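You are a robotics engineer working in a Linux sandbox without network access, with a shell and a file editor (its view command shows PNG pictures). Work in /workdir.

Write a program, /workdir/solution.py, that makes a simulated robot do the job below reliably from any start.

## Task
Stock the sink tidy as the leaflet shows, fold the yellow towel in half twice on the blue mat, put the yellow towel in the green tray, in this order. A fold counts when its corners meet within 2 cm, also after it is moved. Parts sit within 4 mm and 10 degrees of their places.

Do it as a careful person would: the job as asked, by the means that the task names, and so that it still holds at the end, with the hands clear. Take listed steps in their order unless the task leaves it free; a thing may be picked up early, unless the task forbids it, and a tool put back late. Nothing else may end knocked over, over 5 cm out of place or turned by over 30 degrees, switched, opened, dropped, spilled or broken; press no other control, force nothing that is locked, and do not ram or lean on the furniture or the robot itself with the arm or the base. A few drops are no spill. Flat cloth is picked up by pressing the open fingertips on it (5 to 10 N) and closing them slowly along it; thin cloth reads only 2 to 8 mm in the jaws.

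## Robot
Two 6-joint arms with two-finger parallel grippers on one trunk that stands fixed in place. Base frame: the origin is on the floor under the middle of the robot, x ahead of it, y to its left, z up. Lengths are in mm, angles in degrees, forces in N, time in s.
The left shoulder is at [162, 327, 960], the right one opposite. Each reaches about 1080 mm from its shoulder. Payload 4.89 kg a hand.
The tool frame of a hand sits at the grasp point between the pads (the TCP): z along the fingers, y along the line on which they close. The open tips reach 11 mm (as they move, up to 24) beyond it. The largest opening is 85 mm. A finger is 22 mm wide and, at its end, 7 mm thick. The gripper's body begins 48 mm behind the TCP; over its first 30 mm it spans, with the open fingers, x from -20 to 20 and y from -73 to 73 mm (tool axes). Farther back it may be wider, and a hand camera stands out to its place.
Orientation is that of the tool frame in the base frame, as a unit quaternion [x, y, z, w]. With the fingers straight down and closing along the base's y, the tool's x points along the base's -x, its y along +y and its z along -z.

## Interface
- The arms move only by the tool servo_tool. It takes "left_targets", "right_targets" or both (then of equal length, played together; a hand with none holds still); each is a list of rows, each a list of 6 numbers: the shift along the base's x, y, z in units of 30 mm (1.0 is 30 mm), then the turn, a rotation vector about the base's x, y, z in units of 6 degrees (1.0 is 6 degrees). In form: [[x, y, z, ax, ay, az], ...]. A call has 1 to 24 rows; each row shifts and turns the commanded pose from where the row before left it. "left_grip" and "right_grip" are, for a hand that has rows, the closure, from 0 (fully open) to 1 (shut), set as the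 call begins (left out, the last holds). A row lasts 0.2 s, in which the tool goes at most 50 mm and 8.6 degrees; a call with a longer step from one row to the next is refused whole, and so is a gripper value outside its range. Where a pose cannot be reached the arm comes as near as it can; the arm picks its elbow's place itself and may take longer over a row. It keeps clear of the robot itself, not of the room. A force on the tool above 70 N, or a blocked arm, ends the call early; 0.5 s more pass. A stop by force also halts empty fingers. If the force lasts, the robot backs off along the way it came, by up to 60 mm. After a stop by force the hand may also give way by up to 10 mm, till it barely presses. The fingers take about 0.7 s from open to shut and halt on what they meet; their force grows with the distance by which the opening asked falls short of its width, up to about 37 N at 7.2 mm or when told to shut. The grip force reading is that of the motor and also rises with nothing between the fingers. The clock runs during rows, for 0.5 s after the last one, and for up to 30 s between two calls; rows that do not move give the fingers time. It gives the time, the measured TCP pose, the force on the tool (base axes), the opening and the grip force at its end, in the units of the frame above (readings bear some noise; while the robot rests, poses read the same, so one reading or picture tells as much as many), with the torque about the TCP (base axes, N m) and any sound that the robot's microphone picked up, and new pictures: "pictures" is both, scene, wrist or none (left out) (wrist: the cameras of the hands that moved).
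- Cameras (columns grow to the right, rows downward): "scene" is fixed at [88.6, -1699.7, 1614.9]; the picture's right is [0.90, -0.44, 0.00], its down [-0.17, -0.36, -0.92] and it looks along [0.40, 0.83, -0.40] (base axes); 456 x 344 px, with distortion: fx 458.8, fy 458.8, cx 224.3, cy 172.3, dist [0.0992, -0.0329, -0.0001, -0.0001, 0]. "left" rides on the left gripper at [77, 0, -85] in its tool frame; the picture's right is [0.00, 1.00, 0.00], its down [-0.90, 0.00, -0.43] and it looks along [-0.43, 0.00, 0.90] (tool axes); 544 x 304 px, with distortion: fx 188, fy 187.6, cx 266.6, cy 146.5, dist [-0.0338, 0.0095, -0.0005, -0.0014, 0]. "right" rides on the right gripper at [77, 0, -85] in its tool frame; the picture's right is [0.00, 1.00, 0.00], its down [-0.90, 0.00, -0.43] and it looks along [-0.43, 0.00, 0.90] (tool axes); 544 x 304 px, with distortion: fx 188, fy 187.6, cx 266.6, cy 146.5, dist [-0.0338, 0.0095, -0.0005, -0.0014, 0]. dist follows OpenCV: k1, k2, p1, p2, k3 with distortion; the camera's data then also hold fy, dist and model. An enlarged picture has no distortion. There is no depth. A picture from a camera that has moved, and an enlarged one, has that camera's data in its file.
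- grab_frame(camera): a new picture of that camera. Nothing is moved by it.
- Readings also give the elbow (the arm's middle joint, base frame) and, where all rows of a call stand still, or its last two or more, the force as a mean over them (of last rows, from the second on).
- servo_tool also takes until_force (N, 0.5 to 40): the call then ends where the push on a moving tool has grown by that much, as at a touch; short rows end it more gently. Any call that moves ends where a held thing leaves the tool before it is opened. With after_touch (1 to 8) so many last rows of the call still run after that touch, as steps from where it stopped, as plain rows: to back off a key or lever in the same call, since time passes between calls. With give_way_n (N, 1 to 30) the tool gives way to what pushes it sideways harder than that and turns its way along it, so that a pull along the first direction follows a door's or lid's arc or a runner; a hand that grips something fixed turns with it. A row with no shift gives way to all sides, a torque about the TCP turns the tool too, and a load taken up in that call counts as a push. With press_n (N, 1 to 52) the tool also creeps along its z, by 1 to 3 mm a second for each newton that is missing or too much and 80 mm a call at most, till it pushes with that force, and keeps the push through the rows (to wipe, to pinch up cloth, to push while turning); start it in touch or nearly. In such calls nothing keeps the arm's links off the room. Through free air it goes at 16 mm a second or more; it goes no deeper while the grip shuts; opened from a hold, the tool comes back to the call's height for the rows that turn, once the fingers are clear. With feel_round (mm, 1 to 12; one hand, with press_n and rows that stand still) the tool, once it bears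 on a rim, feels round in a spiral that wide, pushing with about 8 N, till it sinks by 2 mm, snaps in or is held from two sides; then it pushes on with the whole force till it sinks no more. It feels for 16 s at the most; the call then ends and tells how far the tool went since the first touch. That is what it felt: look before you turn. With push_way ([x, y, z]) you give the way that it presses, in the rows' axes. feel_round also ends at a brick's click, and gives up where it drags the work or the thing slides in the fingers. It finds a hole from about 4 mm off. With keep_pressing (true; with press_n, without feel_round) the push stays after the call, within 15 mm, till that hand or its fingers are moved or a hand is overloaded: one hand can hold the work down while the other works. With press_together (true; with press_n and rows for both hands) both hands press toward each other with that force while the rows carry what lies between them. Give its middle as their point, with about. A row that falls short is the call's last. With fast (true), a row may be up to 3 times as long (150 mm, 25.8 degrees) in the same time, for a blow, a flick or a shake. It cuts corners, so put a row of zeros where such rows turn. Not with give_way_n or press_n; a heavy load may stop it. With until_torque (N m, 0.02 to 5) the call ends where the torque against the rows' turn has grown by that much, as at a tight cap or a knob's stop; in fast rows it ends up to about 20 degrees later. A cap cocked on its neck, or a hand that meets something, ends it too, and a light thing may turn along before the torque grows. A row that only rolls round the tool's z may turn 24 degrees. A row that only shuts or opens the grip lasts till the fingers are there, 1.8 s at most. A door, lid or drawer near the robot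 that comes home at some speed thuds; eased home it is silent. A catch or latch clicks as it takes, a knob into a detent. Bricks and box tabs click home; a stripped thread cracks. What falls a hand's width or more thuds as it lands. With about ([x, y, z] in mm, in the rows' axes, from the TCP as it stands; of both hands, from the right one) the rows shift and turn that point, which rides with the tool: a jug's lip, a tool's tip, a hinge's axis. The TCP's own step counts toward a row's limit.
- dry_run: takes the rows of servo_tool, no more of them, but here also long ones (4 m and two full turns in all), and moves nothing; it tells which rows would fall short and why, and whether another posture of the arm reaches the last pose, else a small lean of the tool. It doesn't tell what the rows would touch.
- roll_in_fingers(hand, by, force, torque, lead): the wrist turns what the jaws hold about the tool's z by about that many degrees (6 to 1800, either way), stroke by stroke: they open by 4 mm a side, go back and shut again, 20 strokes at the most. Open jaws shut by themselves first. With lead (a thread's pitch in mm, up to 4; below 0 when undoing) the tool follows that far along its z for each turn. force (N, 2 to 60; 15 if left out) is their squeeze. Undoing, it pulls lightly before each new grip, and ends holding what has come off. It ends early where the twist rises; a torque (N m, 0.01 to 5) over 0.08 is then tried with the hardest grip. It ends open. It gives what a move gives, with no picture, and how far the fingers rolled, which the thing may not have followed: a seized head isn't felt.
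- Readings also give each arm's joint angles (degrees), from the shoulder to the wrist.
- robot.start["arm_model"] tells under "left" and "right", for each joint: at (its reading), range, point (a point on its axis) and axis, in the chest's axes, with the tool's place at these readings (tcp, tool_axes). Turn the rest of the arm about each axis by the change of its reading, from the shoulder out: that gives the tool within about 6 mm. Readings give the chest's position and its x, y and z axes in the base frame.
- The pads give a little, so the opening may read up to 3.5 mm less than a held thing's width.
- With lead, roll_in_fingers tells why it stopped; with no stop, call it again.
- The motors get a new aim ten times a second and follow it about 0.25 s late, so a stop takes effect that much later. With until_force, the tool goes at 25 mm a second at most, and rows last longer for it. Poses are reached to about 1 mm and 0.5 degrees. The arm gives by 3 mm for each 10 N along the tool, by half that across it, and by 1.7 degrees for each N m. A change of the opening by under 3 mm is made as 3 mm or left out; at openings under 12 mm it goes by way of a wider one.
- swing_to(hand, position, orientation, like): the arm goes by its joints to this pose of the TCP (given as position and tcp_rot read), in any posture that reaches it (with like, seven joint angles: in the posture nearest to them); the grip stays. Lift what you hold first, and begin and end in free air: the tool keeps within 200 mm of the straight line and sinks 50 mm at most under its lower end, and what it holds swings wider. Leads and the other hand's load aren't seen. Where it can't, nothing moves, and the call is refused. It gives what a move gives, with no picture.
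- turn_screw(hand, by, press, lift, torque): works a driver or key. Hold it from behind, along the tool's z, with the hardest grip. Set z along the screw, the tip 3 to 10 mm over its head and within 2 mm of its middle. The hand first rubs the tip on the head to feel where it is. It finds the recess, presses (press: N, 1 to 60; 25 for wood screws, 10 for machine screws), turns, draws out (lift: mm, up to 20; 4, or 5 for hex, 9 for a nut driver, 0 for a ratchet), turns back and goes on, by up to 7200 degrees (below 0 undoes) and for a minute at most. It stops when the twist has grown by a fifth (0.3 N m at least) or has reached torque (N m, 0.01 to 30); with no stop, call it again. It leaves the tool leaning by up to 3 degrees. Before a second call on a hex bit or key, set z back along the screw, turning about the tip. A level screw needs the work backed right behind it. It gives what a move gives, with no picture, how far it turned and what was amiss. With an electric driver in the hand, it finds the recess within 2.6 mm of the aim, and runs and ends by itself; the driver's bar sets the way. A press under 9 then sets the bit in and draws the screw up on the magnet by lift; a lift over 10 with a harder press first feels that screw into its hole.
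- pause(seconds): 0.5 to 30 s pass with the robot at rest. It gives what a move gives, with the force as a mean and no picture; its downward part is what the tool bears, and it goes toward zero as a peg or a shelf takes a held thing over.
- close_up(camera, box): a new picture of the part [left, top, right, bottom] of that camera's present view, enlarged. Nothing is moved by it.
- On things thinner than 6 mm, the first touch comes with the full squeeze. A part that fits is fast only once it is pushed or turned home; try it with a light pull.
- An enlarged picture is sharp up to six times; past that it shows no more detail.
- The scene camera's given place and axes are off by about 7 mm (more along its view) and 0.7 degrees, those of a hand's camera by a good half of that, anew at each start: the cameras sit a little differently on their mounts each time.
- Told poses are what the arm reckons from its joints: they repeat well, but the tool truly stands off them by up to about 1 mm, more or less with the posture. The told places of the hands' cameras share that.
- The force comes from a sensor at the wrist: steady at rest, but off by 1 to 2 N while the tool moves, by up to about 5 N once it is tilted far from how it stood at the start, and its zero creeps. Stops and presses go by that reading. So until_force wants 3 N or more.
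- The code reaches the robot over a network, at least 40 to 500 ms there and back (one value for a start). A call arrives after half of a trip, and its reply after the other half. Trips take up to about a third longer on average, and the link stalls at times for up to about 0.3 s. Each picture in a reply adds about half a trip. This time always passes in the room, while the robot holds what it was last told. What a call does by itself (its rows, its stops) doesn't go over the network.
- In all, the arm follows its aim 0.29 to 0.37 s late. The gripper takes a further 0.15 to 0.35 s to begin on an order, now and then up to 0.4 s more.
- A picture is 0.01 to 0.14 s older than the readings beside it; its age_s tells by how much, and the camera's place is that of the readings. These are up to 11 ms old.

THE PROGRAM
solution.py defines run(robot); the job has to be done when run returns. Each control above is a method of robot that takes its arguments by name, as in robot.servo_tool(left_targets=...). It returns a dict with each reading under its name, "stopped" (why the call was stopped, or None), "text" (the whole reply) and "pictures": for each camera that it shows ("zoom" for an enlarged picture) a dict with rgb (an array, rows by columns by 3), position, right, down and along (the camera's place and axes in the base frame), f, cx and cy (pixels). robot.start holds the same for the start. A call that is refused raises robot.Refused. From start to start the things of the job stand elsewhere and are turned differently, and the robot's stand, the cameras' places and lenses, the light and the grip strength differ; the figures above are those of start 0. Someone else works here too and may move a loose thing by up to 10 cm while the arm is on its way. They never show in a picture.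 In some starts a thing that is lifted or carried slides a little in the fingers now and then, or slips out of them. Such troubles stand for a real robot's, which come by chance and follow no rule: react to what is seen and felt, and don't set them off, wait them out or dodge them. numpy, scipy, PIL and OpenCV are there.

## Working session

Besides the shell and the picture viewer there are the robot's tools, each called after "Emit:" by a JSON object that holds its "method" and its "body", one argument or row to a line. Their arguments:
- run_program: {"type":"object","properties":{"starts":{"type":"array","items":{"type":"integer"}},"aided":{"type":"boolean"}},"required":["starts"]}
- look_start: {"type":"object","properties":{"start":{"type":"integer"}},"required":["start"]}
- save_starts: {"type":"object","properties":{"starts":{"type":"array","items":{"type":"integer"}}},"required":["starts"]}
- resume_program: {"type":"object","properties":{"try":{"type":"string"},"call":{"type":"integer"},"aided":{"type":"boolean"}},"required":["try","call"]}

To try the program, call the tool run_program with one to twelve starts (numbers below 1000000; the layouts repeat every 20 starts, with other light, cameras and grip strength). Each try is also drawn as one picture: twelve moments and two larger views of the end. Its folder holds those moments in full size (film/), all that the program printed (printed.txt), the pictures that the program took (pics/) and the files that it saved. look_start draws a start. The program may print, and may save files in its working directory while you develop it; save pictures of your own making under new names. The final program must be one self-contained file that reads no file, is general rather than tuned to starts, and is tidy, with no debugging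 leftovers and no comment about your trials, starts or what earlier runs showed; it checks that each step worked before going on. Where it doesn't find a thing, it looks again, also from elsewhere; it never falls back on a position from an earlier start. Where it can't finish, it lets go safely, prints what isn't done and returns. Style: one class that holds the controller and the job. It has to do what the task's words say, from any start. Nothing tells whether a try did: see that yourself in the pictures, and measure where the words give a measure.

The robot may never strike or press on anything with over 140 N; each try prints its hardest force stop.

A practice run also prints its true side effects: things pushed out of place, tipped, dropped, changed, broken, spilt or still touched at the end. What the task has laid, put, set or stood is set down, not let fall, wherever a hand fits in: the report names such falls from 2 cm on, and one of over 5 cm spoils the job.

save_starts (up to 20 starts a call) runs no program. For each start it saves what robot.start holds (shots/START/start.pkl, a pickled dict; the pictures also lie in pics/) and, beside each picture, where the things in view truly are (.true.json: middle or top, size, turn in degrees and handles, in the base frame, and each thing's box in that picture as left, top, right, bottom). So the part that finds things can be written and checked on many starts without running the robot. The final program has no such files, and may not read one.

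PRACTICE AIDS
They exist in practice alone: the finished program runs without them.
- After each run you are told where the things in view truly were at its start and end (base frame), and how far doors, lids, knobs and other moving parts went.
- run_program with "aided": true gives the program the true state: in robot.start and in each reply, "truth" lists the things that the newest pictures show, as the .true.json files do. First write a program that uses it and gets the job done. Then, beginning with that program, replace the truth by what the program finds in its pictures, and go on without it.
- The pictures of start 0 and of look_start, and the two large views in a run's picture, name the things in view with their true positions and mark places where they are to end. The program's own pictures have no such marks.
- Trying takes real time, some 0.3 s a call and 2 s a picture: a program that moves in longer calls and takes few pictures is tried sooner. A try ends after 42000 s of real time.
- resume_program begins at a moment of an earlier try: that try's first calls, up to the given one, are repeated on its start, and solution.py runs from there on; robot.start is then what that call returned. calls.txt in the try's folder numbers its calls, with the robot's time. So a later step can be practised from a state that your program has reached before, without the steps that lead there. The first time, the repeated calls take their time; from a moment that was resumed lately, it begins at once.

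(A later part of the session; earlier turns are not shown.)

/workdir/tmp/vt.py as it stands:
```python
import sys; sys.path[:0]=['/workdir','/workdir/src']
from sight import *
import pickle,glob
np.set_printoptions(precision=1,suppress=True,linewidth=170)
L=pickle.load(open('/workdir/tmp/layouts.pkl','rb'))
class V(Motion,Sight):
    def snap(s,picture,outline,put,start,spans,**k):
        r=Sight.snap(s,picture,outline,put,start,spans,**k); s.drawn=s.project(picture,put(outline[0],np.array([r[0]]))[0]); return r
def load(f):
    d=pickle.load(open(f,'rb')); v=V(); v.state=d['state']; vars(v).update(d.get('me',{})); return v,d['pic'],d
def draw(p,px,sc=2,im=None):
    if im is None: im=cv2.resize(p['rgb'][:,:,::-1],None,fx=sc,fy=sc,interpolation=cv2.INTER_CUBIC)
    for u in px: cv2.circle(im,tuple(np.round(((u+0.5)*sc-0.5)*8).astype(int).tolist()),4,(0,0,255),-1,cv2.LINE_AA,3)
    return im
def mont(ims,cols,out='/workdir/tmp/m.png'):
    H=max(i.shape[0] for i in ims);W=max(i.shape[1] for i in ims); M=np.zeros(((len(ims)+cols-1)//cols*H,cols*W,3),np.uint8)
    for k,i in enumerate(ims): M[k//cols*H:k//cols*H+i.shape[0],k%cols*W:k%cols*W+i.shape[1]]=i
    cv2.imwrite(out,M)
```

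```bash
cd /workdir; cat src/sight.py; cat solution.py dev6.py
```

```text
import cv2
from motion import *

# Colours as the hand cameras show them; several for one name cover shade and glare.
COLOURS = {
    "mat": [(105, 122, 130), (110, 140, 165), (62, 72, 72), (200, 220, 232)],
    "brown": [(108, 63, 43), (48, 27, 19), (165, 100, 72), (130, 92, 80)],
    "white": [(165, 146, 122), (95, 85, 72), (235, 228, 212), (190, 184, 175)],
    "wood": [(180, 128, 74), (120, 82, 46), (240, 190, 125)],
    "yellow": [(185, 145, 28), (110, 82, 10), (250, 222, 75)],
    "green": [(58, 115, 52), (28, 52, 18), (100, 150, 95)],
    "moss": [(56, 79, 59), (32, 46, 35), (100, 125, 100)],
    "blue": [(50, 75, 115), (28, 36, 55)],
    "pink": [(240, 150, 128), (165, 92, 78), (254, 195, 172), (225, 180, 168)],
    "black": [(34, 30, 28), (58, 56, 56)],
}
# The parts in the leaflet's order: colours, the ratio of width to length if it is a block, the profile
# (height, radius or half length), the height of the fingertips and the width in the grip, and its socket's
# place along the tidy and rim height.
PARTS = {
    "bottle": (("green", "white"), None, [(2, 22), (38, 22), (68, 22), (86, 22), (104, 11), (120, 11), (120, 3), (128, 3)], 62, 44, 109.6, 37),
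    "brush": (("wood",), None, [(0, 24.5), (22, 24.5), (23.5, 26), (30, 25), (33, 11), (43, 13), (49, 16.5), (61, 16)], 19, 49, 46.3, 21),
    "stopper": (("black",), None, [(1, 15.5), (10, 18), (10, 7), (32, 7)], 18, 14, -12.1, 21),
    "block": (("moss", "blue"), 2 / 3, [(0, 24), (41, 24)], 14.5, 48, -64.0, 22),
    "soap": (("pink",), 1 / 2, [(2, 23.5), (38, 23.5)], 19, 48, -115.0, 22),
}
FOOT = TABLE + 4
SEAT = FOOT + 7


class Sight:
    @staticmethod
    def project(picture, points):
        """The pixels at which a picture shows points."""
        seen = (np.asarray(points, float) - picture["position"]) @ np.c_[picture["right"], picture["down"], picture["along"]]
        depth = np.maximum(seen[..., 2], 1.0)
        x, y = seen[..., 0] / depth, seen[..., 1] / depth
        if picture.get("dist") is not None:
            k1, k2, p1, p2, k3 = picture["dist"]
            r2 = np.minimum(x * x + y * y, 4.0)
            gain = 1 + r2 * (k1 + r2 * (k2 + r2 * k3))
            x, y = x * gain + 2 * p1 * x * y + p2 * (r2 + 2 * x * x), y * gain + p1 * (r2 + 2 * y * y) + 2 * p2 * x * y
        return np.stack([picture["f"] * x + picture["cx"], picture.get("fy", picture["f"]) * y + picture["cy"]], -1)

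    @staticmethod
    def sample(image, pixels, border=cv2.BORDER_CONSTANT):
        """An image's values at an array (rows, columns, 2) of pixels."""
        return cv2.remap(image, np.clip(pixels, -9999, 9999).astype(np.float32), None, cv2.INTER_LINEAR, borderMode=border)

    @staticmethod
    def lines(*strokes, pitch=2.0):
        """Points along strokes (lists of corners), and the stroke's direction at each."""
        points, ways = [], []
        for stroke in strokes:
            stroke = np.asarray(stroke, float)
            for a, b in zip(stroke, stroke[1:]):
                length = max(np.linalg.norm(b - a), 1e-6)
                count = max(1, round(length / pitch))
                points += list(a + np.outer((np.arange(count) + 0.5) / count, b - a))
                ways += [(b - a) / length] * count
        return np.array(points), np.array(ways)

    @staticmethod
    def placed(points, places):
        """A thing's own points in the base frame, for each of its places [x, y, yaw]."""
        places = np.atleast_2d(places)
        c, s = np.cos(np.radians(places[:, 2:3])), np.sin(np.radians(places[:, 2:3]))
        x, y, z = np.asarray(points, float).T
        return np.stack([places[:, :1] + c * x - s * y, places[:, 1:2] + s * x + c * y, 0 * c + z], -1)

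    def contrast(self, picture, outline, put, tries, blur):
        """How well an outline (points, directions) lies on a picture's edges, seen with a blur of so many mm.
        put(points, tries) places the points for each row of parameters."""
        points, ways = outline
        pixels = self.project(picture, put(points, tries))
        middle = tries[[len(tries) // 2]]
        along = self.project(picture, put(points + ways, middle))[0] - self.project(picture, put(points, middle))[0]
        lengths = np.maximum(np.linalg.norm(along, axis=1), 1e-6)
        reach = max(1.0, blur * np.median(lengths))
        normals = reach * along[:, ::-1] * [1, -1] / lengths[:, None]
        soft = cv2.GaussianBlur(np.log(picture["rgb"].astype(np.float32) + 12), (0, 0), max(0.8, reach / 2))
        a, b = (self.sample(soft, pixels + side * normals, cv2.BORDER_REPLICATE) for side in (1, -1))
        return ((np.sqrt(np.linalg.norm(a - b, axis=-1) + 0.03) - 0.33) * self.sample(picture["clear"], pixels)).mean(1)

    def snap(self, picture, outline, put, start, spans):
        """The parameters within about `spans` of `start` that lay an outline best on the edges, and its contrast."""
        steps = [np.linspace(-span, span, 7) if span else [0.0] for span in spans]
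        grid = np.stack(np.meshgrid(*steps), -1).reshape(-1, len(spans))
        best = np.array(start, float)
        for shrink in 0.5 ** np.arange(int(np.log2(spans[0] / 0.2)) + 1):
            tries = best + grid * shrink
            scores = self.contrast(picture, outline, put, tries, spans[0] * shrink / 4)
            best = tries[np.argmax(scores)]
        return best, scores.max()

    def calibrate(self, hand):
        """Finds how the camera sits off its given place by where it shows the pads of the open fingers."""
        rot, tcp = self.tool(hand)
        inner = self.state[hand + "_finger_gap"] / 2 + 0.2
        strokes = []
        for y, thick in ((inner, 6.15), (-inner, -6.15)):
            strokes += [[(-11.35, y, -22), (-11.35, y, 4)], [(-5, y, 10.8), (5, y, 10.8)],
                        [(11.35, y + thick, -22), (11.35, y + thick, 4)]]
            strokes += [[(10, y + 0.25 * thick, 8.15), (10, y + 0.85 * thick, 8.15)]] * 5
        outline = self.lines(*strokes, pitch=1.0)
        picture = self.look(hand, rot.apply([(15, 58, 20), (15, -58, 20), (0, 0, -45)]) + tcp, raw=True)

        def put(points, tries):
            seen = rot.apply(points) + tcp - picture["position"] - rot.apply(tries[:, :3])[:, None]
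            return picture["position"] + seen - np.radians(tries[:, 3, None, None]) * np.cross(picture["along"], seen)

        rough, _ = self.snap(picture, outline, put, np.zeros(4), (11, 11, 11, 0))
        fit = self.snap(picture, outline, put, rough, (2, 2, 2, 1))
        self.mounts[hand] = max(self.mounts[hand], fit, key=lambda mount: mount[1])

    def tool(self, hand):
        return Rot.from_quat(self.state[hand + "_tcp_rot"]), np.array(self.state[hand + "_position"])

    def look(self, hand, points=None, raw=False):
        """A picture of that hand's camera, enlarged to show the points, with the camera's true place."""
        rot, tcp = self.tool(hand)
        if points is None:
            picture = self.robot.grab_frame(camera=hand)["pictures"][hand]
        else:
            lens = self.robot.start["pictures"][hand]
            then = Rot.from_quat(self.robot.start[hand + "_tcp_rot"]) * rot.inv()
            pixels = self.project(lens, then.apply(np.asarray(points) - tcp) + self.robot.start[hand + "_position"])
            limit = lens["rgb"].shape[1::-1]
            low = np.clip(pixels.min(0) - 4, 0, np.subtract(limit, 30))
            high = np.clip(pixels.max(0) + 4, low + 30, limit)
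            picture = self.robot.close_up(camera=hand, box=[int(v) for v in (*low, *high)])["pictures"]["zoom"]
        mount = np.zeros(4) if raw else self.mounts[hand][0]
        roll = Rot.from_rotvec(np.multiply(picture["along"], mount[3]), degrees=True)
        picture = dict(picture, position=picture["position"] + rot.apply(mount[:3]), hand=hand,
                       right=roll.apply(picture["right"]), down=roll.apply(picture["down"]),
                       clear=np.ones(picture["rgb"].shape[:2], np.float32))
        half = self.state[hand + "_finger_gap"] / 2
        tip = TIP + 1 - 13 * (half / 42.5) ** 2
        finger = [(12, half - 1, half + 8, tip), (14, half - 1, half + 19, tip - 12), (22, half - 1, half + 45, -45)]
        for side, levels in () if raw else ((1, finger), (-1, finger), (1, [(25, -85, 85, -38), (25, -85, 85, -65)])):
            corners = [(i * x, side * y, z) for x, *ys, z in levels for y in ys for i in (1, -1)]
            self.hide(picture, rot.apply(corners) + tcp)
        return picture

    def hide(self, picture, corners):
        """Marks the part of a picture that a body with these corners covers."""
        cv2.fillConvexPoly(picture["clear"], cv2.convexHull(self.project(picture, corners).astype(np.int32)), 0.0)

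    @staticmethod
    def shares(rgb):
        """For each colour's name, how surely each pixel has it."""
        def features(colour):
            level = np.log(np.asarray(colour, np.float32) + 10)
            return np.stack([1.5 * (level[..., 0] - level[..., 1]), level[..., 2] - level[..., 1], 0.25 * level.mean(-1)], -1)

        seen = features(cv2.GaussianBlur(rgb, (0, 0), 0.8))
        off = np.array([np.min([((seen - features(c)) ** 2).sum(-1) for c in shades], 0) for shades in COLOURS.values()])
        weights = np.exp(-(off - off.min(0)) / 0.008)
        return dict(zip(COLOURS, (weights / weights.sum(0)).astype(np.float32)))

    def tint(self, picture, names):
        if "shares" not in picture:
            picture["shares"] = self.shares(picture["rgb"] * self.gains[picture["hand"]])
        return picture["clear"] * sum(picture["shares"][name] for name in names)

    def balance(self, picture):
        """Takes a camera's colour cast from how it shows the mat."""
        mat = picture["rgb"][self.tint(picture, ["mat"]) > 0.8]
        if len(mat) > 5000:
            gains = COLOURS["mat"][0] / np.median(mat, 0)
            self.gains[picture["hand"]] = (gains / gains.mean()).astype(np.float32)
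            del picture["shares"]

    @staticmethod
    def ring(z, radius, ratio=None, middle=0.0):
        """The corners of a level circle, or of a rectangle that lies across the x axis."""
        if ratio:
            return np.array([(middle + i * ratio * radius, j * radius, z) for i, j in ((1, 1), (1, -1), (-1, -1), (-1, 1), (1, 1))])
        angles = np.linspace(0, 2 * np.pi, 25)
        return np.c_[middle + radius * np.cos(angles), radius * np.sin(angles), z + 0 * angles]

    def search(self, picture, colours, inside, outside, near, reach, turns, least=1.0):
        """The place [x, y, yaw] on the mat about `near` where points `inside` show the colours and those `outside`
        don't. The share `least` of them should be in view."""
        layers = np.dstack([cv2.GaussianBlur(self.tint(picture, colours), (0, 0), 1.5), picture["clear"]])
        steps = np.arange(-reach, reach + 1, 4.0)
        best, score = None, -np.inf
        for turn in turns:
            tries = near + np.stack(np.meshgrid(steps, steps, [turn]), -1).reshape(-1, 3)
            a, b = (self.sample(layers, self.project(picture, self.placed(points, tries))).mean(1) for points in (inside, outside))
            scores = a[:, 0] / np.maximum(a[:, 1], least) - b[:, 0] / np.maximum(b[:, 1], 0.2)
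            scores[np.abs((tries[:, :2] - self.origin) @ self.back - 205) > 215] = -1
            if scores.max() > score:
                best, score = tries[np.argmax(scores)], scores.max()
        return best, score

    def part_outline(self, name, place, eye, foot):
        """Those edges of a part that are seen from `eye`, in the part's own frame."""
        ratio, profile = PARTS[name][1:3]
        eye = Rot.from_euler("z", -place[2], degrees=True).apply(eye - [*place[:2], 0])
        strokes = [self.ring(foot + z, r, ratio) for z, r in profile]
        if ratio:
            strokes += list(np.stack(strokes, 1)[:4])
        else:
            across = self.unit([eye[1], -eye[0], 0])
            strokes += [[side * r * across + [0, 0, foot + z] for z, r in profile] for side in (1, -1)]
        points, ways = self.lines(*strokes, pitch=2.5)
        rays = points + np.linspace(0.004, 0.6, 120)[:, None, None] * (eye - points)
        x, y, z = np.abs(rays).transpose(2, 0, 1)
        out = np.maximum(x / ratio, y) if ratio else np.hypot(x, y)
        seen = (out > np.interp(z - foot, *np.transpose(profile), right=-1) - 0.3).all(0)
        return points[seen], ways[seen]

    def find_part(self, picture, name, near, reach, foot=FOOT):
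        """The place [x, y, yaw] of an upright part, or None."""
        colours, ratio, profile = PARTS[name][:3]
        wide = max(r for _, r in profile)
        top = max(z for z, r in profile if r == wide)
        levels = (12, 78) if name == "bottle" else (top,)
        inside = np.vstack([self.ring(foot + z, wide * k, ratio)[:-1:1 if ratio else 3] for z in levels for k in (0.5, 0.85)])
        outside = self.lines(*[self.ring(foot + z, wide + 9, ratio) for z in levels], pitch=9)[0][::1 if ratio else 2]
        turns = np.arange(-80, 91, 10) if ratio and reach > 20 else [0]
        place, score = self.search(picture, colours[:1], inside, outside, near, reach, turns)
        for span in (8, 2):
            outline = self.part_outline(name, place, picture["position"], foot)
            place, contrast = self.snap(picture, outline, self.placed, place, (span, span, 1.5 * span if ratio else 0))
        return place if score + contrast > (0.5 if name == "bottle" else 0.7) else None

    def tidy_outline(self):
        strokes = [self.ring(FOOT + 5, 34, 141 / 34)]
        for _, ratio, profile, _, _, middle, rim in PARTS.values():
            wide = max(r for _, r in profile)
            for extra in (1.4, 4.7):
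                strokes.append(self.ring(FOOT + rim, wide + extra, ratio and (wide * ratio + extra) / (wide + extra), middle))
        return self.lines(*strokes, pitch=3)

    def find_tidy(self, picture, near):
        """The place [x, y, yaw] of the tidy, with its x towards the bottle's socket, or None."""
        inside = np.array([(x, y, FOOT + 5) for x in np.linspace(-132, 132, 12) for y in (-28, 28)])
        outside = self.lines(self.ring(FOOT + 5, 42, 3.55), pitch=24)[0]
        place, score = self.search(picture, ("white",), inside, outside, near, 150, np.arange(-88, 90, 4), 0.8)
        outline = self.tidy_outline()
        along, across, turn = (a.reshape(-1, 1) for a in np.meshgrid(np.arange(-110, 111, 2), np.arange(-6, 7, 2), [-1.5, 0, 1.5]))
        shifts = np.c_[along * self.heading(place[2]) + across * self.heading(place[2] + 90), turn]
        fits = []
        for flip in (0, 180):
            tries = place + shifts + [0, 0, flip]
            rough = tries[np.argmax(self.contrast(picture, outline, self.placed, tries, 1.2))]
            fits.append(self.snap(picture, outline, self.placed, rough, (3, 3, 1.5)))
        place, contrast = max(fits, key=lambda fit: fit[1])
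        return place if score > 0.3 and contrast > 0.15 else None

    def view(self, hand, spot, height, yaw, gap=85.0):
        """Points a hand's camera at a spot on the table, with the fingertips about so high above it."""
        leans = np.arange(-24.0, 60, 4)[:, None] * self.unit(np.subtract(spot[:2], [60, 420 * SIDE[hand]]))
        poses = np.c_[np.tile([*spot[:2], TABLE + height, yaw], (len(leans), 1)), leans]
        rots = self.rotation(poses)
        eye, ray = rots.apply([77, 0, -109]), rots.apply([-0.258, 0, 0.966])
        poses[:, :2] -= eye[:, :2] + ray[:, :2] * ((height + eye[:, 2]) / np.maximum(-ray[:, 2], 0.3))[:, None]
        free, slack = self.room(hand, poses, gap)
        other = np.tile(self.where(OTHER[hand]), (len(poses), 1))
        apart = self.apart(*((poses, other) if hand == "left" else (other, poses)), gap)
        cost = np.degrees(np.arccos(-ray[:, 2])) + np.linalg.norm(leans, axis=1)
        cost += 4 * np.maximum(0, 20 - np.min([free, slack, apart], 0))
        self.travel(hand, poses[np.argmin(cost)], gap)

    def survey(self):
        """Looks over the table from high up and maps its colours. Finds the mat and the two trays on it."""
        cell, corner = 4.0, np.array([100.0, -1100.0])
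        grid = np.dstack([*np.meshgrid(np.arange(330) * cell + corner[0], np.arange(520) * cell + corner[1]),
                          np.full((520, 330), TABLE)])
        names = (["mat"], ["green", "moss"], ["brown", "pink"])
        total, weight = np.zeros((*grid.shape[:2], len(names) + 1)), np.zeros((*grid.shape[:2], 1))
        self.move({hand: [np.r_[self.where(hand)[:2], 1120, self.where(hand)[3:]]] for hand in HANDS}, gap=85)
        for count, (x, y, lean) in enumerate(((530, -50, -10), (660, -50, 18), (640, 200, 10), (640, -300, 10))):
            self.move({hand: [self.pose((x, y + 250 * SIDE[hand]), 1130, 0, (lean, 0))] for hand in HANDS}, rest=1)
            for hand in HANDS:
                if count == 0:
                    self.calibrate(hand)
                picture = self.look(hand)
                self.balance(picture)
                layers = np.dstack([self.tint(picture, colours) for colours in names] + [picture["rgb"].mean(-1, np.float32)])
                pixels = self.project(picture, grid)
                share = (self.sample(picture["clear"], pixels) / np.linalg.norm((grid - picture["position"]) / 500, axis=-1) ** 4)[..., None]
                seen = self.sample(layers, pixels)
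                seen[..., 1] = np.minimum(seen[..., 1], self.sample(layers, self.project(picture, grid + 26 * UP))[..., 1])
                total += share * seen
                weight += share
            mat, green, brown, light = np.moveaxis(total / np.maximum(weight, 1e-9), -1, 0)
            box = self.patch(mat > 0.5, grid, 1500, join=True)
            if count == 0 or box is None:
                continue
            middle, angle, (long, wide) = box
            along, across = self.heading(angle), self.heading(angle + 90)
            u, v = (grid[..., :2] - middle) @ along, (grid[..., :2] - middle) @ across
            on_mat = (np.abs(u) < long / 2 + 10) & (np.abs(v) < wide / 2 + 10)
            trays = [self.patch(cv2.dilate(colour * on_mat, np.ones((2, 2))) > 0.5, grid, 500) for colour in (green, brown)]
            if all(trays):
                break
        else:
            raise Trouble("the mat with its two trays was not found")
        beyond = [light[(np.abs(u) < long / 2) & (np.abs(side * v - wide / 2 - 130) < 80) & (weight[..., 0] > 0)] for side in (1, -1)]
        side = middle @ across if abs(middle @ across) > 400 else np.median(beyond[0]) - np.median(beyond[1])
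        self.back = across * np.sign(side)
        self.aside = np.array([-self.back[1], self.back[0]])
        self.origin = middle - self.back * wide / 2
        for k, (depth, height) in enumerate(((425, 60), (450, 120), (480, 190), (510, 270))):
            self.blocks[k] = (self.origin + self.back * (depth + 150), self.bearing(self.back), (300, 1200), TABLE + height)
        self.blocks["green tray"] = (*trays[0], TABLE + 28)
        self.blocks["brown tray"] = (*trays[1], TABLE + 12)

    @staticmethod
    def patch(mask, grid, least, join=False):
        """The rectangle (middle, direction, size) round a map's largest patch, or round all that are large."""
        mask = cv2.morphologyEx(mask.astype(np.uint8), cv2.MORPH_OPEN, np.ones((3, 3)))
        _, labels, stats, _ = cv2.connectedComponentsWithStats(mask)
        areas = np.r_[0, stats[1:, cv2.CC_STAT_AREA]]
        if areas.max() < least:
            return None
        chosen = areas >= (areas.max() / 20 if join else areas.max())
        middle, size, angle = cv2.minAreaRect(grid[chosen[labels]][:, :2].astype(np.float32))
        return np.array(middle), angle + 90 * (size[1] > size[0]), (max(size), min(size))
import sys; sys.path.insert(0,'/workdir')
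from dev6 import *
class Job(CLog,Motion,Sight,Tidy,Cloth): pass
def run(robot):
    j=Job(); j.setup(robot)
    try:
        j.survey(); b=j.blocks['brown tray']; j.blocks['things']=(b[0],b[1],(300,170),875); j.fold_towel()
    except Exception: j.say(traceback.format_exc()); print(traceback.format_exc()[-200:])
"""cloth logging harness: uses truth only for printing"""
from dev5 import *
from cloth import *
from devlib import index
class CLog(Log):
    C=None
    def wf(s,p):
        p=np.atleast_2d(p); d=p[:,:2]-s.spot(0); return np.c_[d@s.back,d@s.aside,p[:,2:3]-741]
    def corners(s):
        t=[t for t in s.truth or [] if t['name']=='yellow towel']
        if t: s.C=np.array(t[0]['own_corners']); s.op=t[0]['lies_open']; return s.C
    def peek(s,tag):
        r=s.robot.grab_frame(camera='scene'); s.k+=1; cv2.imwrite(f'{s.k:03d}_{tag}.png',r['pictures']['scene']['rgb'][:,:,::-1]); c=s.corners()
        if c is not None: s.say('PEEK',tag,I(s.wf(c)),s.op)
        return c
    def intool(s,h,c):
        q=s.where(h); return I(s.rotation(q).inv().apply(c-q[:3]))
    def find_corners(s,p,m,half):
        r=super().find_corners(p,m,half); c=s.corners(); o=[]
        for sc,pl in r[:3]:
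            if c is None: o.append((round(float(sc),2),)); continue
            d=np.linalg.norm(c[:,:2]-pl[:2],axis=1); i=d.argmin(); o.append((round(float(sc),2),f'c{i}',round(d[i]),int(c[i,2]-741),I(pl[2:]-s.bearing(s.back))))
        s.say('CORN',sys._getframe(1).f_code.co_name,o,'c2',c is not None and I(s.wf(c[2])[0])); return r
    def servo(s,**o):
        r=super().servo(**o)
        if 'press_n' in o: s.say('   press',r['t'],[(round(float(s.where(h)[2]-TABLE),1),r[h+'_finger_gap'],r[h+'_grasp_force'],r[h+'_ft_force'][2]) for h in HANDS if h+'_targets' in o])
        return r
    def pinch(s,grips,stages,flip=True):
        r=super().pinch(grips,stages,flip); s.say('PINCH',stages[0],{h[0]:(I(s.wf(s.where(h))[0]),I(s.where(h)[3:]),s.state[h+'_finger_gap']) for h in grips},'t',s.state['t'],'call',s.calls); return r
    def stretch(s,yaws,far):
        r=super().stretch(yaws,far); c=s.peek('taut')
        s.say('TAUT',round(r),c is not None and [(int(i),s.intool(h,c[i])) for h in (far,OTHER[far]) for i in [np.linalg.norm(c-s.where(h)[:3],axis=1).argmin()]]); return r
    def let_go(s,hands,opening=26,way=(0,0)):
        if sys._getframe(1).f_code.co_name=='lay': s.peek('laid')
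        super().let_go(hands,opening,way)
    def find_outline(s,hand,middle,height,z=TABLE+2):
        o=super().find_outline(hand,middle,height,z); c=s.corners(); T=s.tips(o); who=sys._getframe(1).f_code.co_name
        if c is not None: s.say('SHEET',who,I(s.wf(c)),s.op,'spread',round(max(np.linalg.norm(a-b) for a in c for b in c)),'tips',I(s.wf(np.array([[*v,741] for v in T.values()]))[:,:2]),'t',s.state['t'],'call',s.calls)
        return o
    def find_tray(s,hand):
        b=s.blocks['green tray']; super().find_tray(hand); a=s.blocks['green tray']; t=s.T.get('linen tray')
        s.say('TRAY',[(I(x[0]-t['top'][:2]),round((x[1]-t['yaw'])%180-90,1),I(x[2])) for x in (b,a)] if t else (b,a))
    def find_lane(s):
        super().find_lane(); s.say('LANE',I(s.spot(140)))
```

```bash
cd /workdir; cat src/tidy.py; cat dev5.py; cat tmp/wm.py tmp/cs.sh; ls runs | tail -15
```

```text
from sight import *


class Tidy:
    def socket(self, name):
        return np.r_[self.tidy[:2] + PARTS[name][5] * self.heading(self.tidy[2]), self.tidy[2]]

    def note_part(self, name, place, foot=FOOT):
        ratio, profile = PARTS[name][1:3]
        wide = 2 * max(r for _, r in profile)
        self.parts[name] = place
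        self.blocks[name] = (place[:2], place[2], (wide * (ratio or 0.9), wide * (1 if ratio else 0.9)), foot + profile[-1][0])

    def note_tidy(self, place):
        self.tidy = place
        self.blocks["tidy"] = (place[:2], place[2], (282, 64), FOOT + 22)
        self.blocks["tall socket"] = (self.socket("bottle")[:2], place[2], (50, 50), FOOT + 37)

    def overview(self, hand, stocked):
        """Finds the tidy and the parts that are not yet in it."""
        middle, angle = self.blocks["brown tray"][:2]
        yaw = min((angle + 180 * k for k in range(-2, 3)), key=lambda a: abs(a - self.bearing(self.back)))
        for shift, height in ((0, 280), (-50, 350), (50, 350)):
            self.view(hand, middle + shift * self.heading(yaw), height, yaw)
            self.calibrate(hand)
            picture = self.look(hand, self.ring(FOOT, 230) + [*middle, 0])
            tidy = self.find_tidy(picture, np.r_[middle, yaw])
            if tidy is None:
                continue
            self.note_tidy(tidy)
            places = {name: self.find_part(picture, name, np.r_[middle, tidy[2]], 250) for name in PARTS if name not in stocked}
            for name, place in places.items():
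                if place is not None:
                    self.note_part(name, place)
            if all(place is not None for place in places.values()):
                return
        raise Trouble("the tidy or one of its parts was not found")

    def grip_pose(self, name, place, turn, pitch, foot=FOOT):
        yaw = place[2] + turn
        q = self.pose(place, foot + PARTS[name][3] + 10 + 5 * np.sin(np.radians(pitch)), yaw, pitch * self.heading(yaw))
        q[:3] += 10 * self.rotation(q).apply(UP)
        return q

    def plan_grip(self, name, hands):
        """The hand, its turn against the part and its pitch that best reach both the part and its socket."""
        ratio, width = PARTS[name][1], PARTS[name][4]
        self.blocks.pop(name, None)
        place, socket = self.parts[name], self.socket(name)
        place[2] = socket[2] + ((place[2] - socket[2] + 90) % 180 - 90 if ratio else 0)
        plans = []
        for hand in hands:
            for turn in range(-360, 361, 180 if ratio else 30):
                for pitch in range(0, 37, 6):
                    poses = np.array([self.grip_pose(name, spot, turn, pitch, FOOT + rise)
                                      for spot, rises in ((place, (0, 75)), (socket, (7, 75))) for rise in rises])
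                    free, slack = self.room(hand, poses, width + 14)
                    cost = pitch + 3 * max(0, 15 - slack.min()) + 3 * max(0, 6 - free.min()) + abs(poses[0, 3] - self.where(hand)[3]) / 12
                    plans.append((cost + 12 * (turn % 180 > 0), hand, turn, pitch))
        self.note_part(name, place)
        return min(plans)

    def see_socket(self, name, picture):
        """Sights the tidy anew, from close above a socket."""
        socket = self.socket(name)
        points, ways = self.tidy_outline()
        points = points - [PARTS[name][5], 0, 0]
        seen = self.sample(picture["clear"], self.project(picture, self.placed(points, socket)))[0] > 0.5
        place, contrast = self.snap(picture, (points[seen], ways[seen]), self.placed, socket, (4, 4, 0.4))
        if contrast < 0.17 or np.linalg.norm((place - socket)[:2]) > 6.5:
            raise Trouble("the tidy is no longer where it was")
        self.note_tidy(np.r_[place[:2] - PARTS[name][5] * self.heading(place[2]), place[2]])

    def close_look(self, hand, place):
        return self.look(hand, np.vstack([self.ring(z, 65) + [*place[:2], 0] for z in (FOOT, FOOT + 60)]))

    def take(self, name, hand):
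        """Grips a part. Returns the turn and the pitch of the hand."""
        _, _, profile, height, width, _, _ = PARTS[name]
        opening = width + 18
        for _ in range(4):
            _, _, turn, pitch = self.plan_grip(name, [hand])
            aim = self.parts[name]
            self.travel(hand, self.grip_pose(name, aim, turn, pitch, FOOT + profile[-1][0] - height + 14), opening)
            place = self.find_part(self.close_look(hand, aim), name, aim, 12)
            if place is None:
                raise Trouble(f"the {name} is no longer where it was")
            self.note_part(name, place)
            if np.linalg.norm((place - aim)[:2]) < 6:
                break
        else:
            raise Trouble(f"the {name} could not be sighted")
        del self.blocks[name]
        goal = self.grip_pose(name, place, turn, pitch)
        self.move({hand: [np.r_[goal[:2], self.where(hand)[2] - 8, goal[3:]]]})
        self.must(self.move({hand: [goal]}, step=5, until_force=8))
        self.jaws([hand], width - (11 if name == "block" else 7), rows=7)
        if self.state[hand + "_finger_gap"] > width + 3 or self.state[hand + "_grasp_force"] < 3:
            raise Trouble(f"the {name} was not gripped")
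        return turn, pitch

    def carry(self, name, hand, turn, pitch, start, end):
        """Carries a gripped part low over the other things, from one place to above another."""
        footprint = self.lines(self.ring(0, max(r for _, r in PARTS[name][2]), PARTS[name][1]), pitch=8)[0]
        under = self.placed(footprint, np.linspace(start, end, 20))
        high = FOOT + PARTS[name][6] + 9
        while self.distance(under + high * UP).min() < 7:
            high += 4
        self.must(self.move({hand: [self.grip_pose(name, spot, turn, pitch, high) for spot in (start, end)]}, step=25, rest=1))

    def lower(self, hand, goal):
        """Lowers a gripped part till it stands. Returns how far above its goal that is."""
        if not self.move({hand: [goal + [0, 0, 22, 0, 0, 0]]}, step=8, until_force=5):
            self.move({hand: [goal - [0, 0, 2, 0, 0, 0]]}, step=3, until_force=4)
        return self.where(hand)[2] - goal[2]

    def insert(self, name, hand, goal):
        """Lowers a part into its socket, and feels for the way in where it lands on the rim."""
        rim = PARTS[name][6] - 12
        self.move({hand: [np.r_[goal[:2], self.where(hand)[2], goal[3:]]]})
        if self.lower(hand, goal) > rim:
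            self.servo(**{hand + "_targets": STILL * 3}, press_n=8, feel_round=5, push_way=[0, 0, -1])
            if self.where(hand)[2] - goal[2] > rim:
                raise Trouble(f"the {name} does not go into its socket")

    def leave(self, name, hand):
        _, _, profile, height, width, _, _ = PARTS[name]
        self.jaws([hand], width + 10)
        self.move({hand: [self.where(hand) + [0, 0, profile[-1][0] - height + 16, 0, 0, 0]]}, step=25, rest=1)

    def put(self, name, hand, turn, pitch):
        """Sets the gripped part into its socket, or back where it stood if that fails."""
        held = self.state[hand + "_finger_gap"]
        self.carry(name, hand, turn, pitch, self.parts[name], self.socket(name))
        if self.state[hand + "_finger_gap"] < held - 3 or self.state[hand + "_grasp_force"] < 2:
            raise Trouble(f"the {name} slipped out of the fingers")
        try:
            picture = self.close_look(hand, self.socket(name))
            foot = FOOT + self.where(hand)[2] - self.grip_pose(name, self.tidy, turn, pitch)[2]
            body = np.vstack([self.ring(foot + z, r + 2, PARTS[name][1]) for z, r in PARTS[name][2]])
            self.hide(picture, self.placed(body, self.socket(name))[0])
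            self.see_socket(name, picture)
            self.insert(name, hand, self.grip_pose(name, self.socket(name), turn, pitch, SEAT))
        except Trouble:
            self.carry(name, hand, turn, pitch, self.socket(name), self.parts[name])
            self.lower(hand, self.grip_pose(name, self.parts[name], turn, pitch, TABLE))
            raise
        finally:
            self.leave(name, hand)

    def seated(self, name, hand):
        picture = self.close_look(hand, self.socket(name))
        place = self.find_part(picture, name, self.socket(name), 12, SEAT)
        return place is not None and np.linalg.norm((place - self.socket(name))[:2]) < 9

    def stock_tidy(self):
        middle = self.blocks["brown tray"][0]
        hand = "left" if self.back[0] > 0.5 or self.back[1] < 0 else "right"
        self.park(OTHER[hand])
        self.overview(hand, [])
        stocked = []
        for name in PARTS:
            for attempt in range(4):
                try:
                    if attempt:
                        self.overview(hand, stocked)
                    self.put(name, hand, *self.take(name, hand))
                    if self.seated(name, hand):
                        break
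                except Trouble as trouble:
                    print(trouble)
                    self.jaws([hand], PARTS[name][4] + 18)
            else:
                raise Trouble(f"the {name} is not in the tidy")
            self.note_part(name, self.socket(name), SEAT)
            stocked.append(name)
        self.park(hand)
"""logging harness: uses truth only for printing"""
import sys; sys.path[:0]=['/workdir','/workdir/src']
from tidy import *
import pickle,traceback
I=lambda a: np.round(a).astype(int).tolist()
R1=lambda a: np.round(a,1).tolist()
NM=dict(zip(PARTS,('small dish soap bottle','wooden palm brush','black sink stopper','blue scouring block','pink soap bar')))
class Spy:
    def __init__(s,robot,job): s.r=robot; s.job=job; s.start=robot.start; s.Refused=robot.Refused
    def __getattr__(s,k):
        def f(**a):
            r=getattr(s.r,k)(**a); s.job.calls+=1
            for t in r.get('truth') or []: s.job.T[t['name']]=t
            if r.get('truth') is not None and r.get('pictures'): s.job.truth=r['truth']
            if k=='servo_tool' and (r['stopped'] or 'feel_round' in a or 'sound' in r['text'] or 'reach' in r['text']):
                s.job.say('   !',r['t'],(r['stopped'] or '')[:70],[l[:200] for l in r['text'].split('\n') if not l.startswith(('left_','right_','t:','chest','left joints','right joints','stopped'))][:4])
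            return r
        return f
class Log:
    def setup(s,robot):
        s.calls=0; s.T={}; s.k=0; s.truth=None; s.log=open('log.txt','w'); s.robot=Spy(robot,s); s.state=dict(robot.start); s.blocks={}; s.parts={}; s.mounts={h:(np.zeros(4),-1) for h in HANDS}; s.gains={h:np.ones(3,np.float32) for h in HANDS}
    def say(s,*a): print(*a,file=s.log,flush=True)
    def look(s,hand,points=None,raw=False):
        p=super().look(hand,points,raw); s.k+=1; who=sys._getframe(1).f_code.co_name
        if who in('close_look','look_down'): who=sys._getframe(2).f_code.co_name
        name=f'{s.k:03d}_{who}{hand[0]}'; p['name']=name
        pickle.dump({'pic':p,'state':{k:v for k,v in s.state.items() if k not in('pictures','arm_model')},'truth':s.truth,'me':{k:v for k,v in vars(s).items() if k in('back','aside','origin','blocks','tidy','parts','lane','gains')}},open(name+'.pkl','wb'))
        s.say(' pic',name,'call',s.calls); return p
    def move(s,ways,step=46,gap=None,**k):
        P=s.spread(ways,step); n=len(next(iter(P.values()))); g=gap if gap is not None else 30
        w=[(h[0],I([x.min() for x in s.room(h,P[h],g)])) for h in P]; ap=s.apart(*[P[h] if h in P else np.repeat(s.where(h)[None],n,0) for h in HANDS],g).min()
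        r=super().move(ways,step,gap,**k); e=R1([np.linalg.norm((s.where(h)-ways[h][-1])[:3]) for h in ways])
        s.say('  mv',sys._getframe(1).f_code.co_name,s.state['t'],{h[0]:I(ways[h][-1]) for h in ways},w,'ap',round(ap),'err',e,'gap',[s.state[h+'_finger_gap'] for h in HANDS],(r or '')[:40])
        return r
    def err(s,name,place,add=0):
        t=s.T.get(name)
        if t is None or place is None: return place if place is None else I(place)
        d=place[:2]-t['centre'][:2]; a=s.heading(s.T['white sink tidy']['yaw']+90) if 'white sink tidy' in s.T else np.array([1,0])
        return R1([d@a,d@[-a[1],a[0]],(place[2]-t['yaw']-90+90)%180-90])
    def find_part(s,picture,name,near,reach,foot=FOOT):
        r=super().find_part(picture,name,near,reach,foot); s.say('   part',name,s.err(NM[name],r),'score',round(float(s.sc),2),round(float(s.ct),2)); return r
    def find_tidy(s,*a):
        r=super().find_tidy(*a); s.say('   tidy',s.err('white sink tidy',r),'score',round(float(s.sc),2),round(float(s.ct),2)); return r
    def see_socket(s,name,picture):
        try: super().see_socket(name,picture)
        finally:
            t=s.T.get('white sink tidy'); a=s.heading(t['yaw']+90); d=s.socket(name)[:2]-t['centre'][:2]
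            s.say('   socket',name,R1([d@a-PARTS[name][5],d@[-a[1],a[0]],(s.tidy[2]-t['yaw'])%180-90]),round(float(s.ct),2))
    def search(s,*a):
        r=super().search(*a); s.sc=r[1]; return r
    def survey(s):
        super().survey(); s.say('survey back',np.round(s.back,3),'origin',I(s.origin),{k:(I(v[0]),round(v[1]),I(v[2])) for k,v in s.blocks.items() if isinstance(k,str)},'')
    def take(s,name,hand):
        r=super().take(name,hand); s.say('TOOK',name,r,s.state[hand+'_finger_gap'],s.state[hand+'_grasp_force']); return r
    def jaws(s,hands,gap,rows=1):
        super().jaws(hands,gap,rows); s.say('  jaws',gap,[(s.state[h+'_finger_gap'],s.state[h+'_grasp_force']) for h in hands])
    def bias(s):
        s.nb=getattr(s,'nb',0)+1; b=3*s.heading(s.nb*100); s.say('BIAS',R1(b)); return np.r_[b,0,0,0,0]
    def seated(s,name,hand):
        r=super().seated(name,hand); t=s.T.get(NM[name]); w=s.T.get('white sink tidy')
        if t and w:
            a=s.heading(w['yaw']+90); d=np.array(t['centre'][:2])-w['centre'][:2]; s.say('SEATED',name,r,R1([d@a-PARTS[name][5],d@[-a[1],a[0]]]),t['foot_top_z'],t['tilt'],'t',s.state['t'])
        return r
    def snap(s,*a):
        r=super().snap(*a); s.ct=r[1]; return r
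    def calibrate(s,hand):
        super().calibrate(hand); s.say('   mount',hand,R1(s.mounts[hand][0]),round(float(s.mounts[hand][1]),2),round(float(s.ct),2))
# work-frame ortho montage: wm.py run starts names cols half mm_per_px [depth across]
from vt import *
run,starts,names,cols,half,sc=sys.argv[1:7]; half=int(half); sc=float(sc); tiles=[]; N=int(2*half/sc)
dep,acr=map(float,sys.argv[7:9]) if len(sys.argv)>7 else (140,0)
S=starts.split(',') if starts!='all' else sorted(d.split('start')[-1] for d in glob.glob(f'/workdir/runs/{run}_start*'))
for s in S:
    for n in names.split(','):
        n,k=(n.split(':')+['0'])[:2]; g=sorted(glob.glob(f'/workdir/runs/{run}_start{s}/[0-9]*_{n}?.pkl'))
        for f in (g if k=='*' else g[int(k):][:1] if -len(g)<=int(k) else []):
            v,p,D=load(f); v.lane=D["me"].get("lane",None)
            T=[t for t in D['truth'] or [] if t['name']=='yellow towel']
            if not T: continue
            C=np.array(T[0]['own_corners'])
            c=v.origin+dep*v.back+(v.lane+acr)*v.aside if v.lane is not None and dep>-500 else np.array(T[0]['centre'][:2])
            if dep<-1500: c=C[:,:2].mean(0)
            i,j=np.mgrid[:N,:N]; X=c+(half-i*sc)[...,None]*v.back+(half-j*sc)[...,None]*v.aside
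            o=v.sample(p['rgb'],v.project(p,np.dstack([X,742+0*i])))[:,:,::-1].copy()
            for i,q in enumerate(C):
                if 730<q[2]<790:
                    u=(int((half-(q[:2]-c)@v.aside)/sc),int((half-(q[:2]-c)@v.back)/sc)); cv2.circle(o,u,2,(0,0,255),-1); cv2.putText(o,f'{i}'+(f'+{int(q[2]-741)}' if q[2]>746 else ''),(u[0]+4,u[1]+14),0,0.45,(255,0,255),1)
            t=f"{s} {f.split('/')[-1][:3]}"; cv2.putText(o,t,(2,12),0,0.45,(0,0,0),2); cv2.putText(o,t,(2,12),0,0.45,(255,255,255),1); tiles.append(o)
mont(tiles,int(cols))
#!/bin/bash
# cs.sh RUN pattern
for d in /workdir/runs/$1_start*; do echo "== ${d##*start}"; grep -E "^($2)" $d/log.txt | sed 's/, /,/g' | cut -c1-${3:-200}; done
028_start146
028_start147
028_start148
028_start149
029_start140
029_start144
029_start148
030_start160
030_start161
030_start163
030_start165
030_start167
030_start171
030_start174
030_start178
```

```bash
cd /workdir; tmp/cs.sh 030 'TAUT|SHEET|PEEK laid' 190 | head -60; ls runs/030_start167 | tr '\n' ' '
```

```text
== 160
TAUT 353 [(1,[0,-1,1]),(2,[-16,0,2])]
PEEK laid [[240,154,0],[266,-134,10],[-83,-118,10],[-49,14,-113]] 0.76
SHEET fold_once [[240,153,0],[279,-138,0],[-43,-108,-89],[-13,45,-128]] 0.66 spread 395 tips [[240,146],[271,-17],[64,108],[89,0]] t 99.9 call 51
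== 161
TAUT 355 [(1,[0,-1,2]),(2,[-7,0,0])]
PEEK laid [[289,154,0],[266,-134,9],[-85,-140,11],[-34,93,-61]] 0.84
SHEET fold_once [[287,153,0],[291,-140,0],[-30,-147,-96],[-16,116,-69]] 0.77 spread 447 tips [[285,155],[287,-135],[58,117],[164,-134]] t 84.8 call 47
PEEK laid [[38,127,0],[90,-142,6],[21,-157,1],[42,126,1]] 0.48
SHEET fold_twice [[38,127,0],[90,-142,7],[22,-157,1],[42,126,1]] 0.5 spread 284 tips [[226,131],[217,-160],[51,131],[44,-155]] t 120.0 call 63
== 163
TAUT 378 [(1,[-5,1,1]),(3,[24,0,-8])]
== 165
TAUT 377 [(1,[3,0,-5]),(3,[7,13,18])]
TAUT 357 [(1,[4,-1,-6]),(2,[-7,0,1])]
== 167
TAUT 362 [(1,[5,-1,3]),(2,[15,0,-21])]
TAUT 378 [(1,[5,-1,3]),(3,[-14,46,34])]
TAUT 355 [(1,[5,-1,3]),(2,[10,0,0])]
PEEK laid [[289,127,0],[266,-139,8],[-84,-144,11],[-31,86,-82]] 0.81
SHEET fold_once [[288,126,0],[281,-161,0],[-22,-166,-97],[-5,103,-88]] 0.75 spread 437 tips [[286,120],[281,-165],[-19,119],[-22,-166]] t 176.3 call 89
PEEK laid [[48,161,0],[76,-121,5],[38,-150,0],[43,142,1]] 0.49
SHEET fold_twice [[48,161,0],[76,-121,5],[38,-150,0],[43,142,1]] 0.5 spread 311 tips [[232,147],[229,-147],[31,146],[37,-155]] t 210.8 call 105
PEEK laid [[9,-37,1],[41,-57,17],[28,-59,3],[-4,8,17]] 0.25
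SHEET put_in_tray [[9,-37,0],[40,-59,16],[30,-73,4],[-6,10,15]] 0.26 spread 91 tips [[222,55],[217,-71],[24,92],[28,-74]] t 259.6 call 130
PEEK laid [[209,-237,28],[242,-403,39],[244,-403,55],[220,-227,16]] 0.32
SHEET fold_towel [[209,-237,28],[205,-421,22],[209,-430,27],[220,-227,16]] 0.34 spread 204 tips [[322,-158],[400,-385],[253,-144],[202,-432]] t 292.2 call 145
== 171
TAUT 371 [(1,[-15,0,15]),(2,[-9,0,-16])]
TAUT 374 [(1,[-17,1,15]),(2,[-4,13,7])]
TAUT 354 [(1,[-13,-11,13]),(2,[-10,0,0])]
PEEK laid [[245,159,0],[279,-114,0],[-82,-124,12],[-36,22,-117]] 0.76
SHEET fold_once [[245,158,0],[259,-114,0],[-58,-123,-82],[-17,62,-132]] 0.67 spread 421 tips [[242,154],[289,-101],[130,134],[110,-113]] t 169.5 call 81
== 174
TAUT 379 [(1,[0,-1,3]),(3,[10,-18,26])]
TAUT 357 [(1,[-1,0,3]),(2,[-8,0,-19])]
PEEK laid [[285,150,0],[266,-133,8],[-86,-141,30],[-48,96,-82]] 0.88
SHEET fold_once [[284,150,0],[269,-139,0],[-37,-157,-88],[-12,117,-91]] 0.77 spread 453 tips [[281,147],[273,-142],[52,137],[135,-134]] t 131.6 call 65
PEEK laid [[50,163,0],[59,-120,12],[25,-157,0],[31,123,0]] 0.51
SHEET fold_twice [[50,163,0],[59,-120,11],[25,-157,0],[31,123,0]] 0.52 spread 321 tips [[221,142],[213,-139],[82,157],[122,-152]] t 163.2 call 81
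== 178
TAUT 0 [(1,[-5,0,3]),(3,[46,144,216])]
TAUT 354 [(1,[-2,0,3]),(2,[-10,0,0])]
PEEK laid [[286,153,0],[266,-135,8],[-84,-144,11],[-26,54,-62]] 0.83
SHEET fold_once [[285,153,0],[290,-139,0],[-36,-147,-94],[-25,61,-66]] 0.79 spread 449 tips [[281,152],[286,-137],[-37,108],[-24,-144]] t 131.3 call 70
001_calibratel.pkl 002_surveyl.pkl 003_calibrater.pkl 004_surveyr.pkl 005_surveyl.pkl 006_surveyr.pkl 007_calibrater.pkl 008_look_downr.pkl 009_look_downr.pkl 010_look_downl.pkl 011_look_downl.pkl 012_taut.png 013_look_downl.pkl 014_look_downl.pkl 015_taut.png 016_look_downl.pkl 017_look_downl.pkl 018_look_downl.pkl 019_look_downl.pkl 020_look_downl.pkl 021_look_downl.pkl 022_taut.png 023_laid.png 024_look_downr.pkl 025_laid.png 026_look_downr.pkl 027_laid.png 028_find_trayr.pkl 029_look_downr.pkl 030_laid.png 031_look_downr.pkl calls.txt film film.png log.txt pics printed.txt solution.py 
```

```bash
cd /workdir/tmp; python3 wm.py 030 167 look_down:-4,look_down:-3,look_down:-2 3 200 0.7 140 0 && echo ok
```

```text
ok
```

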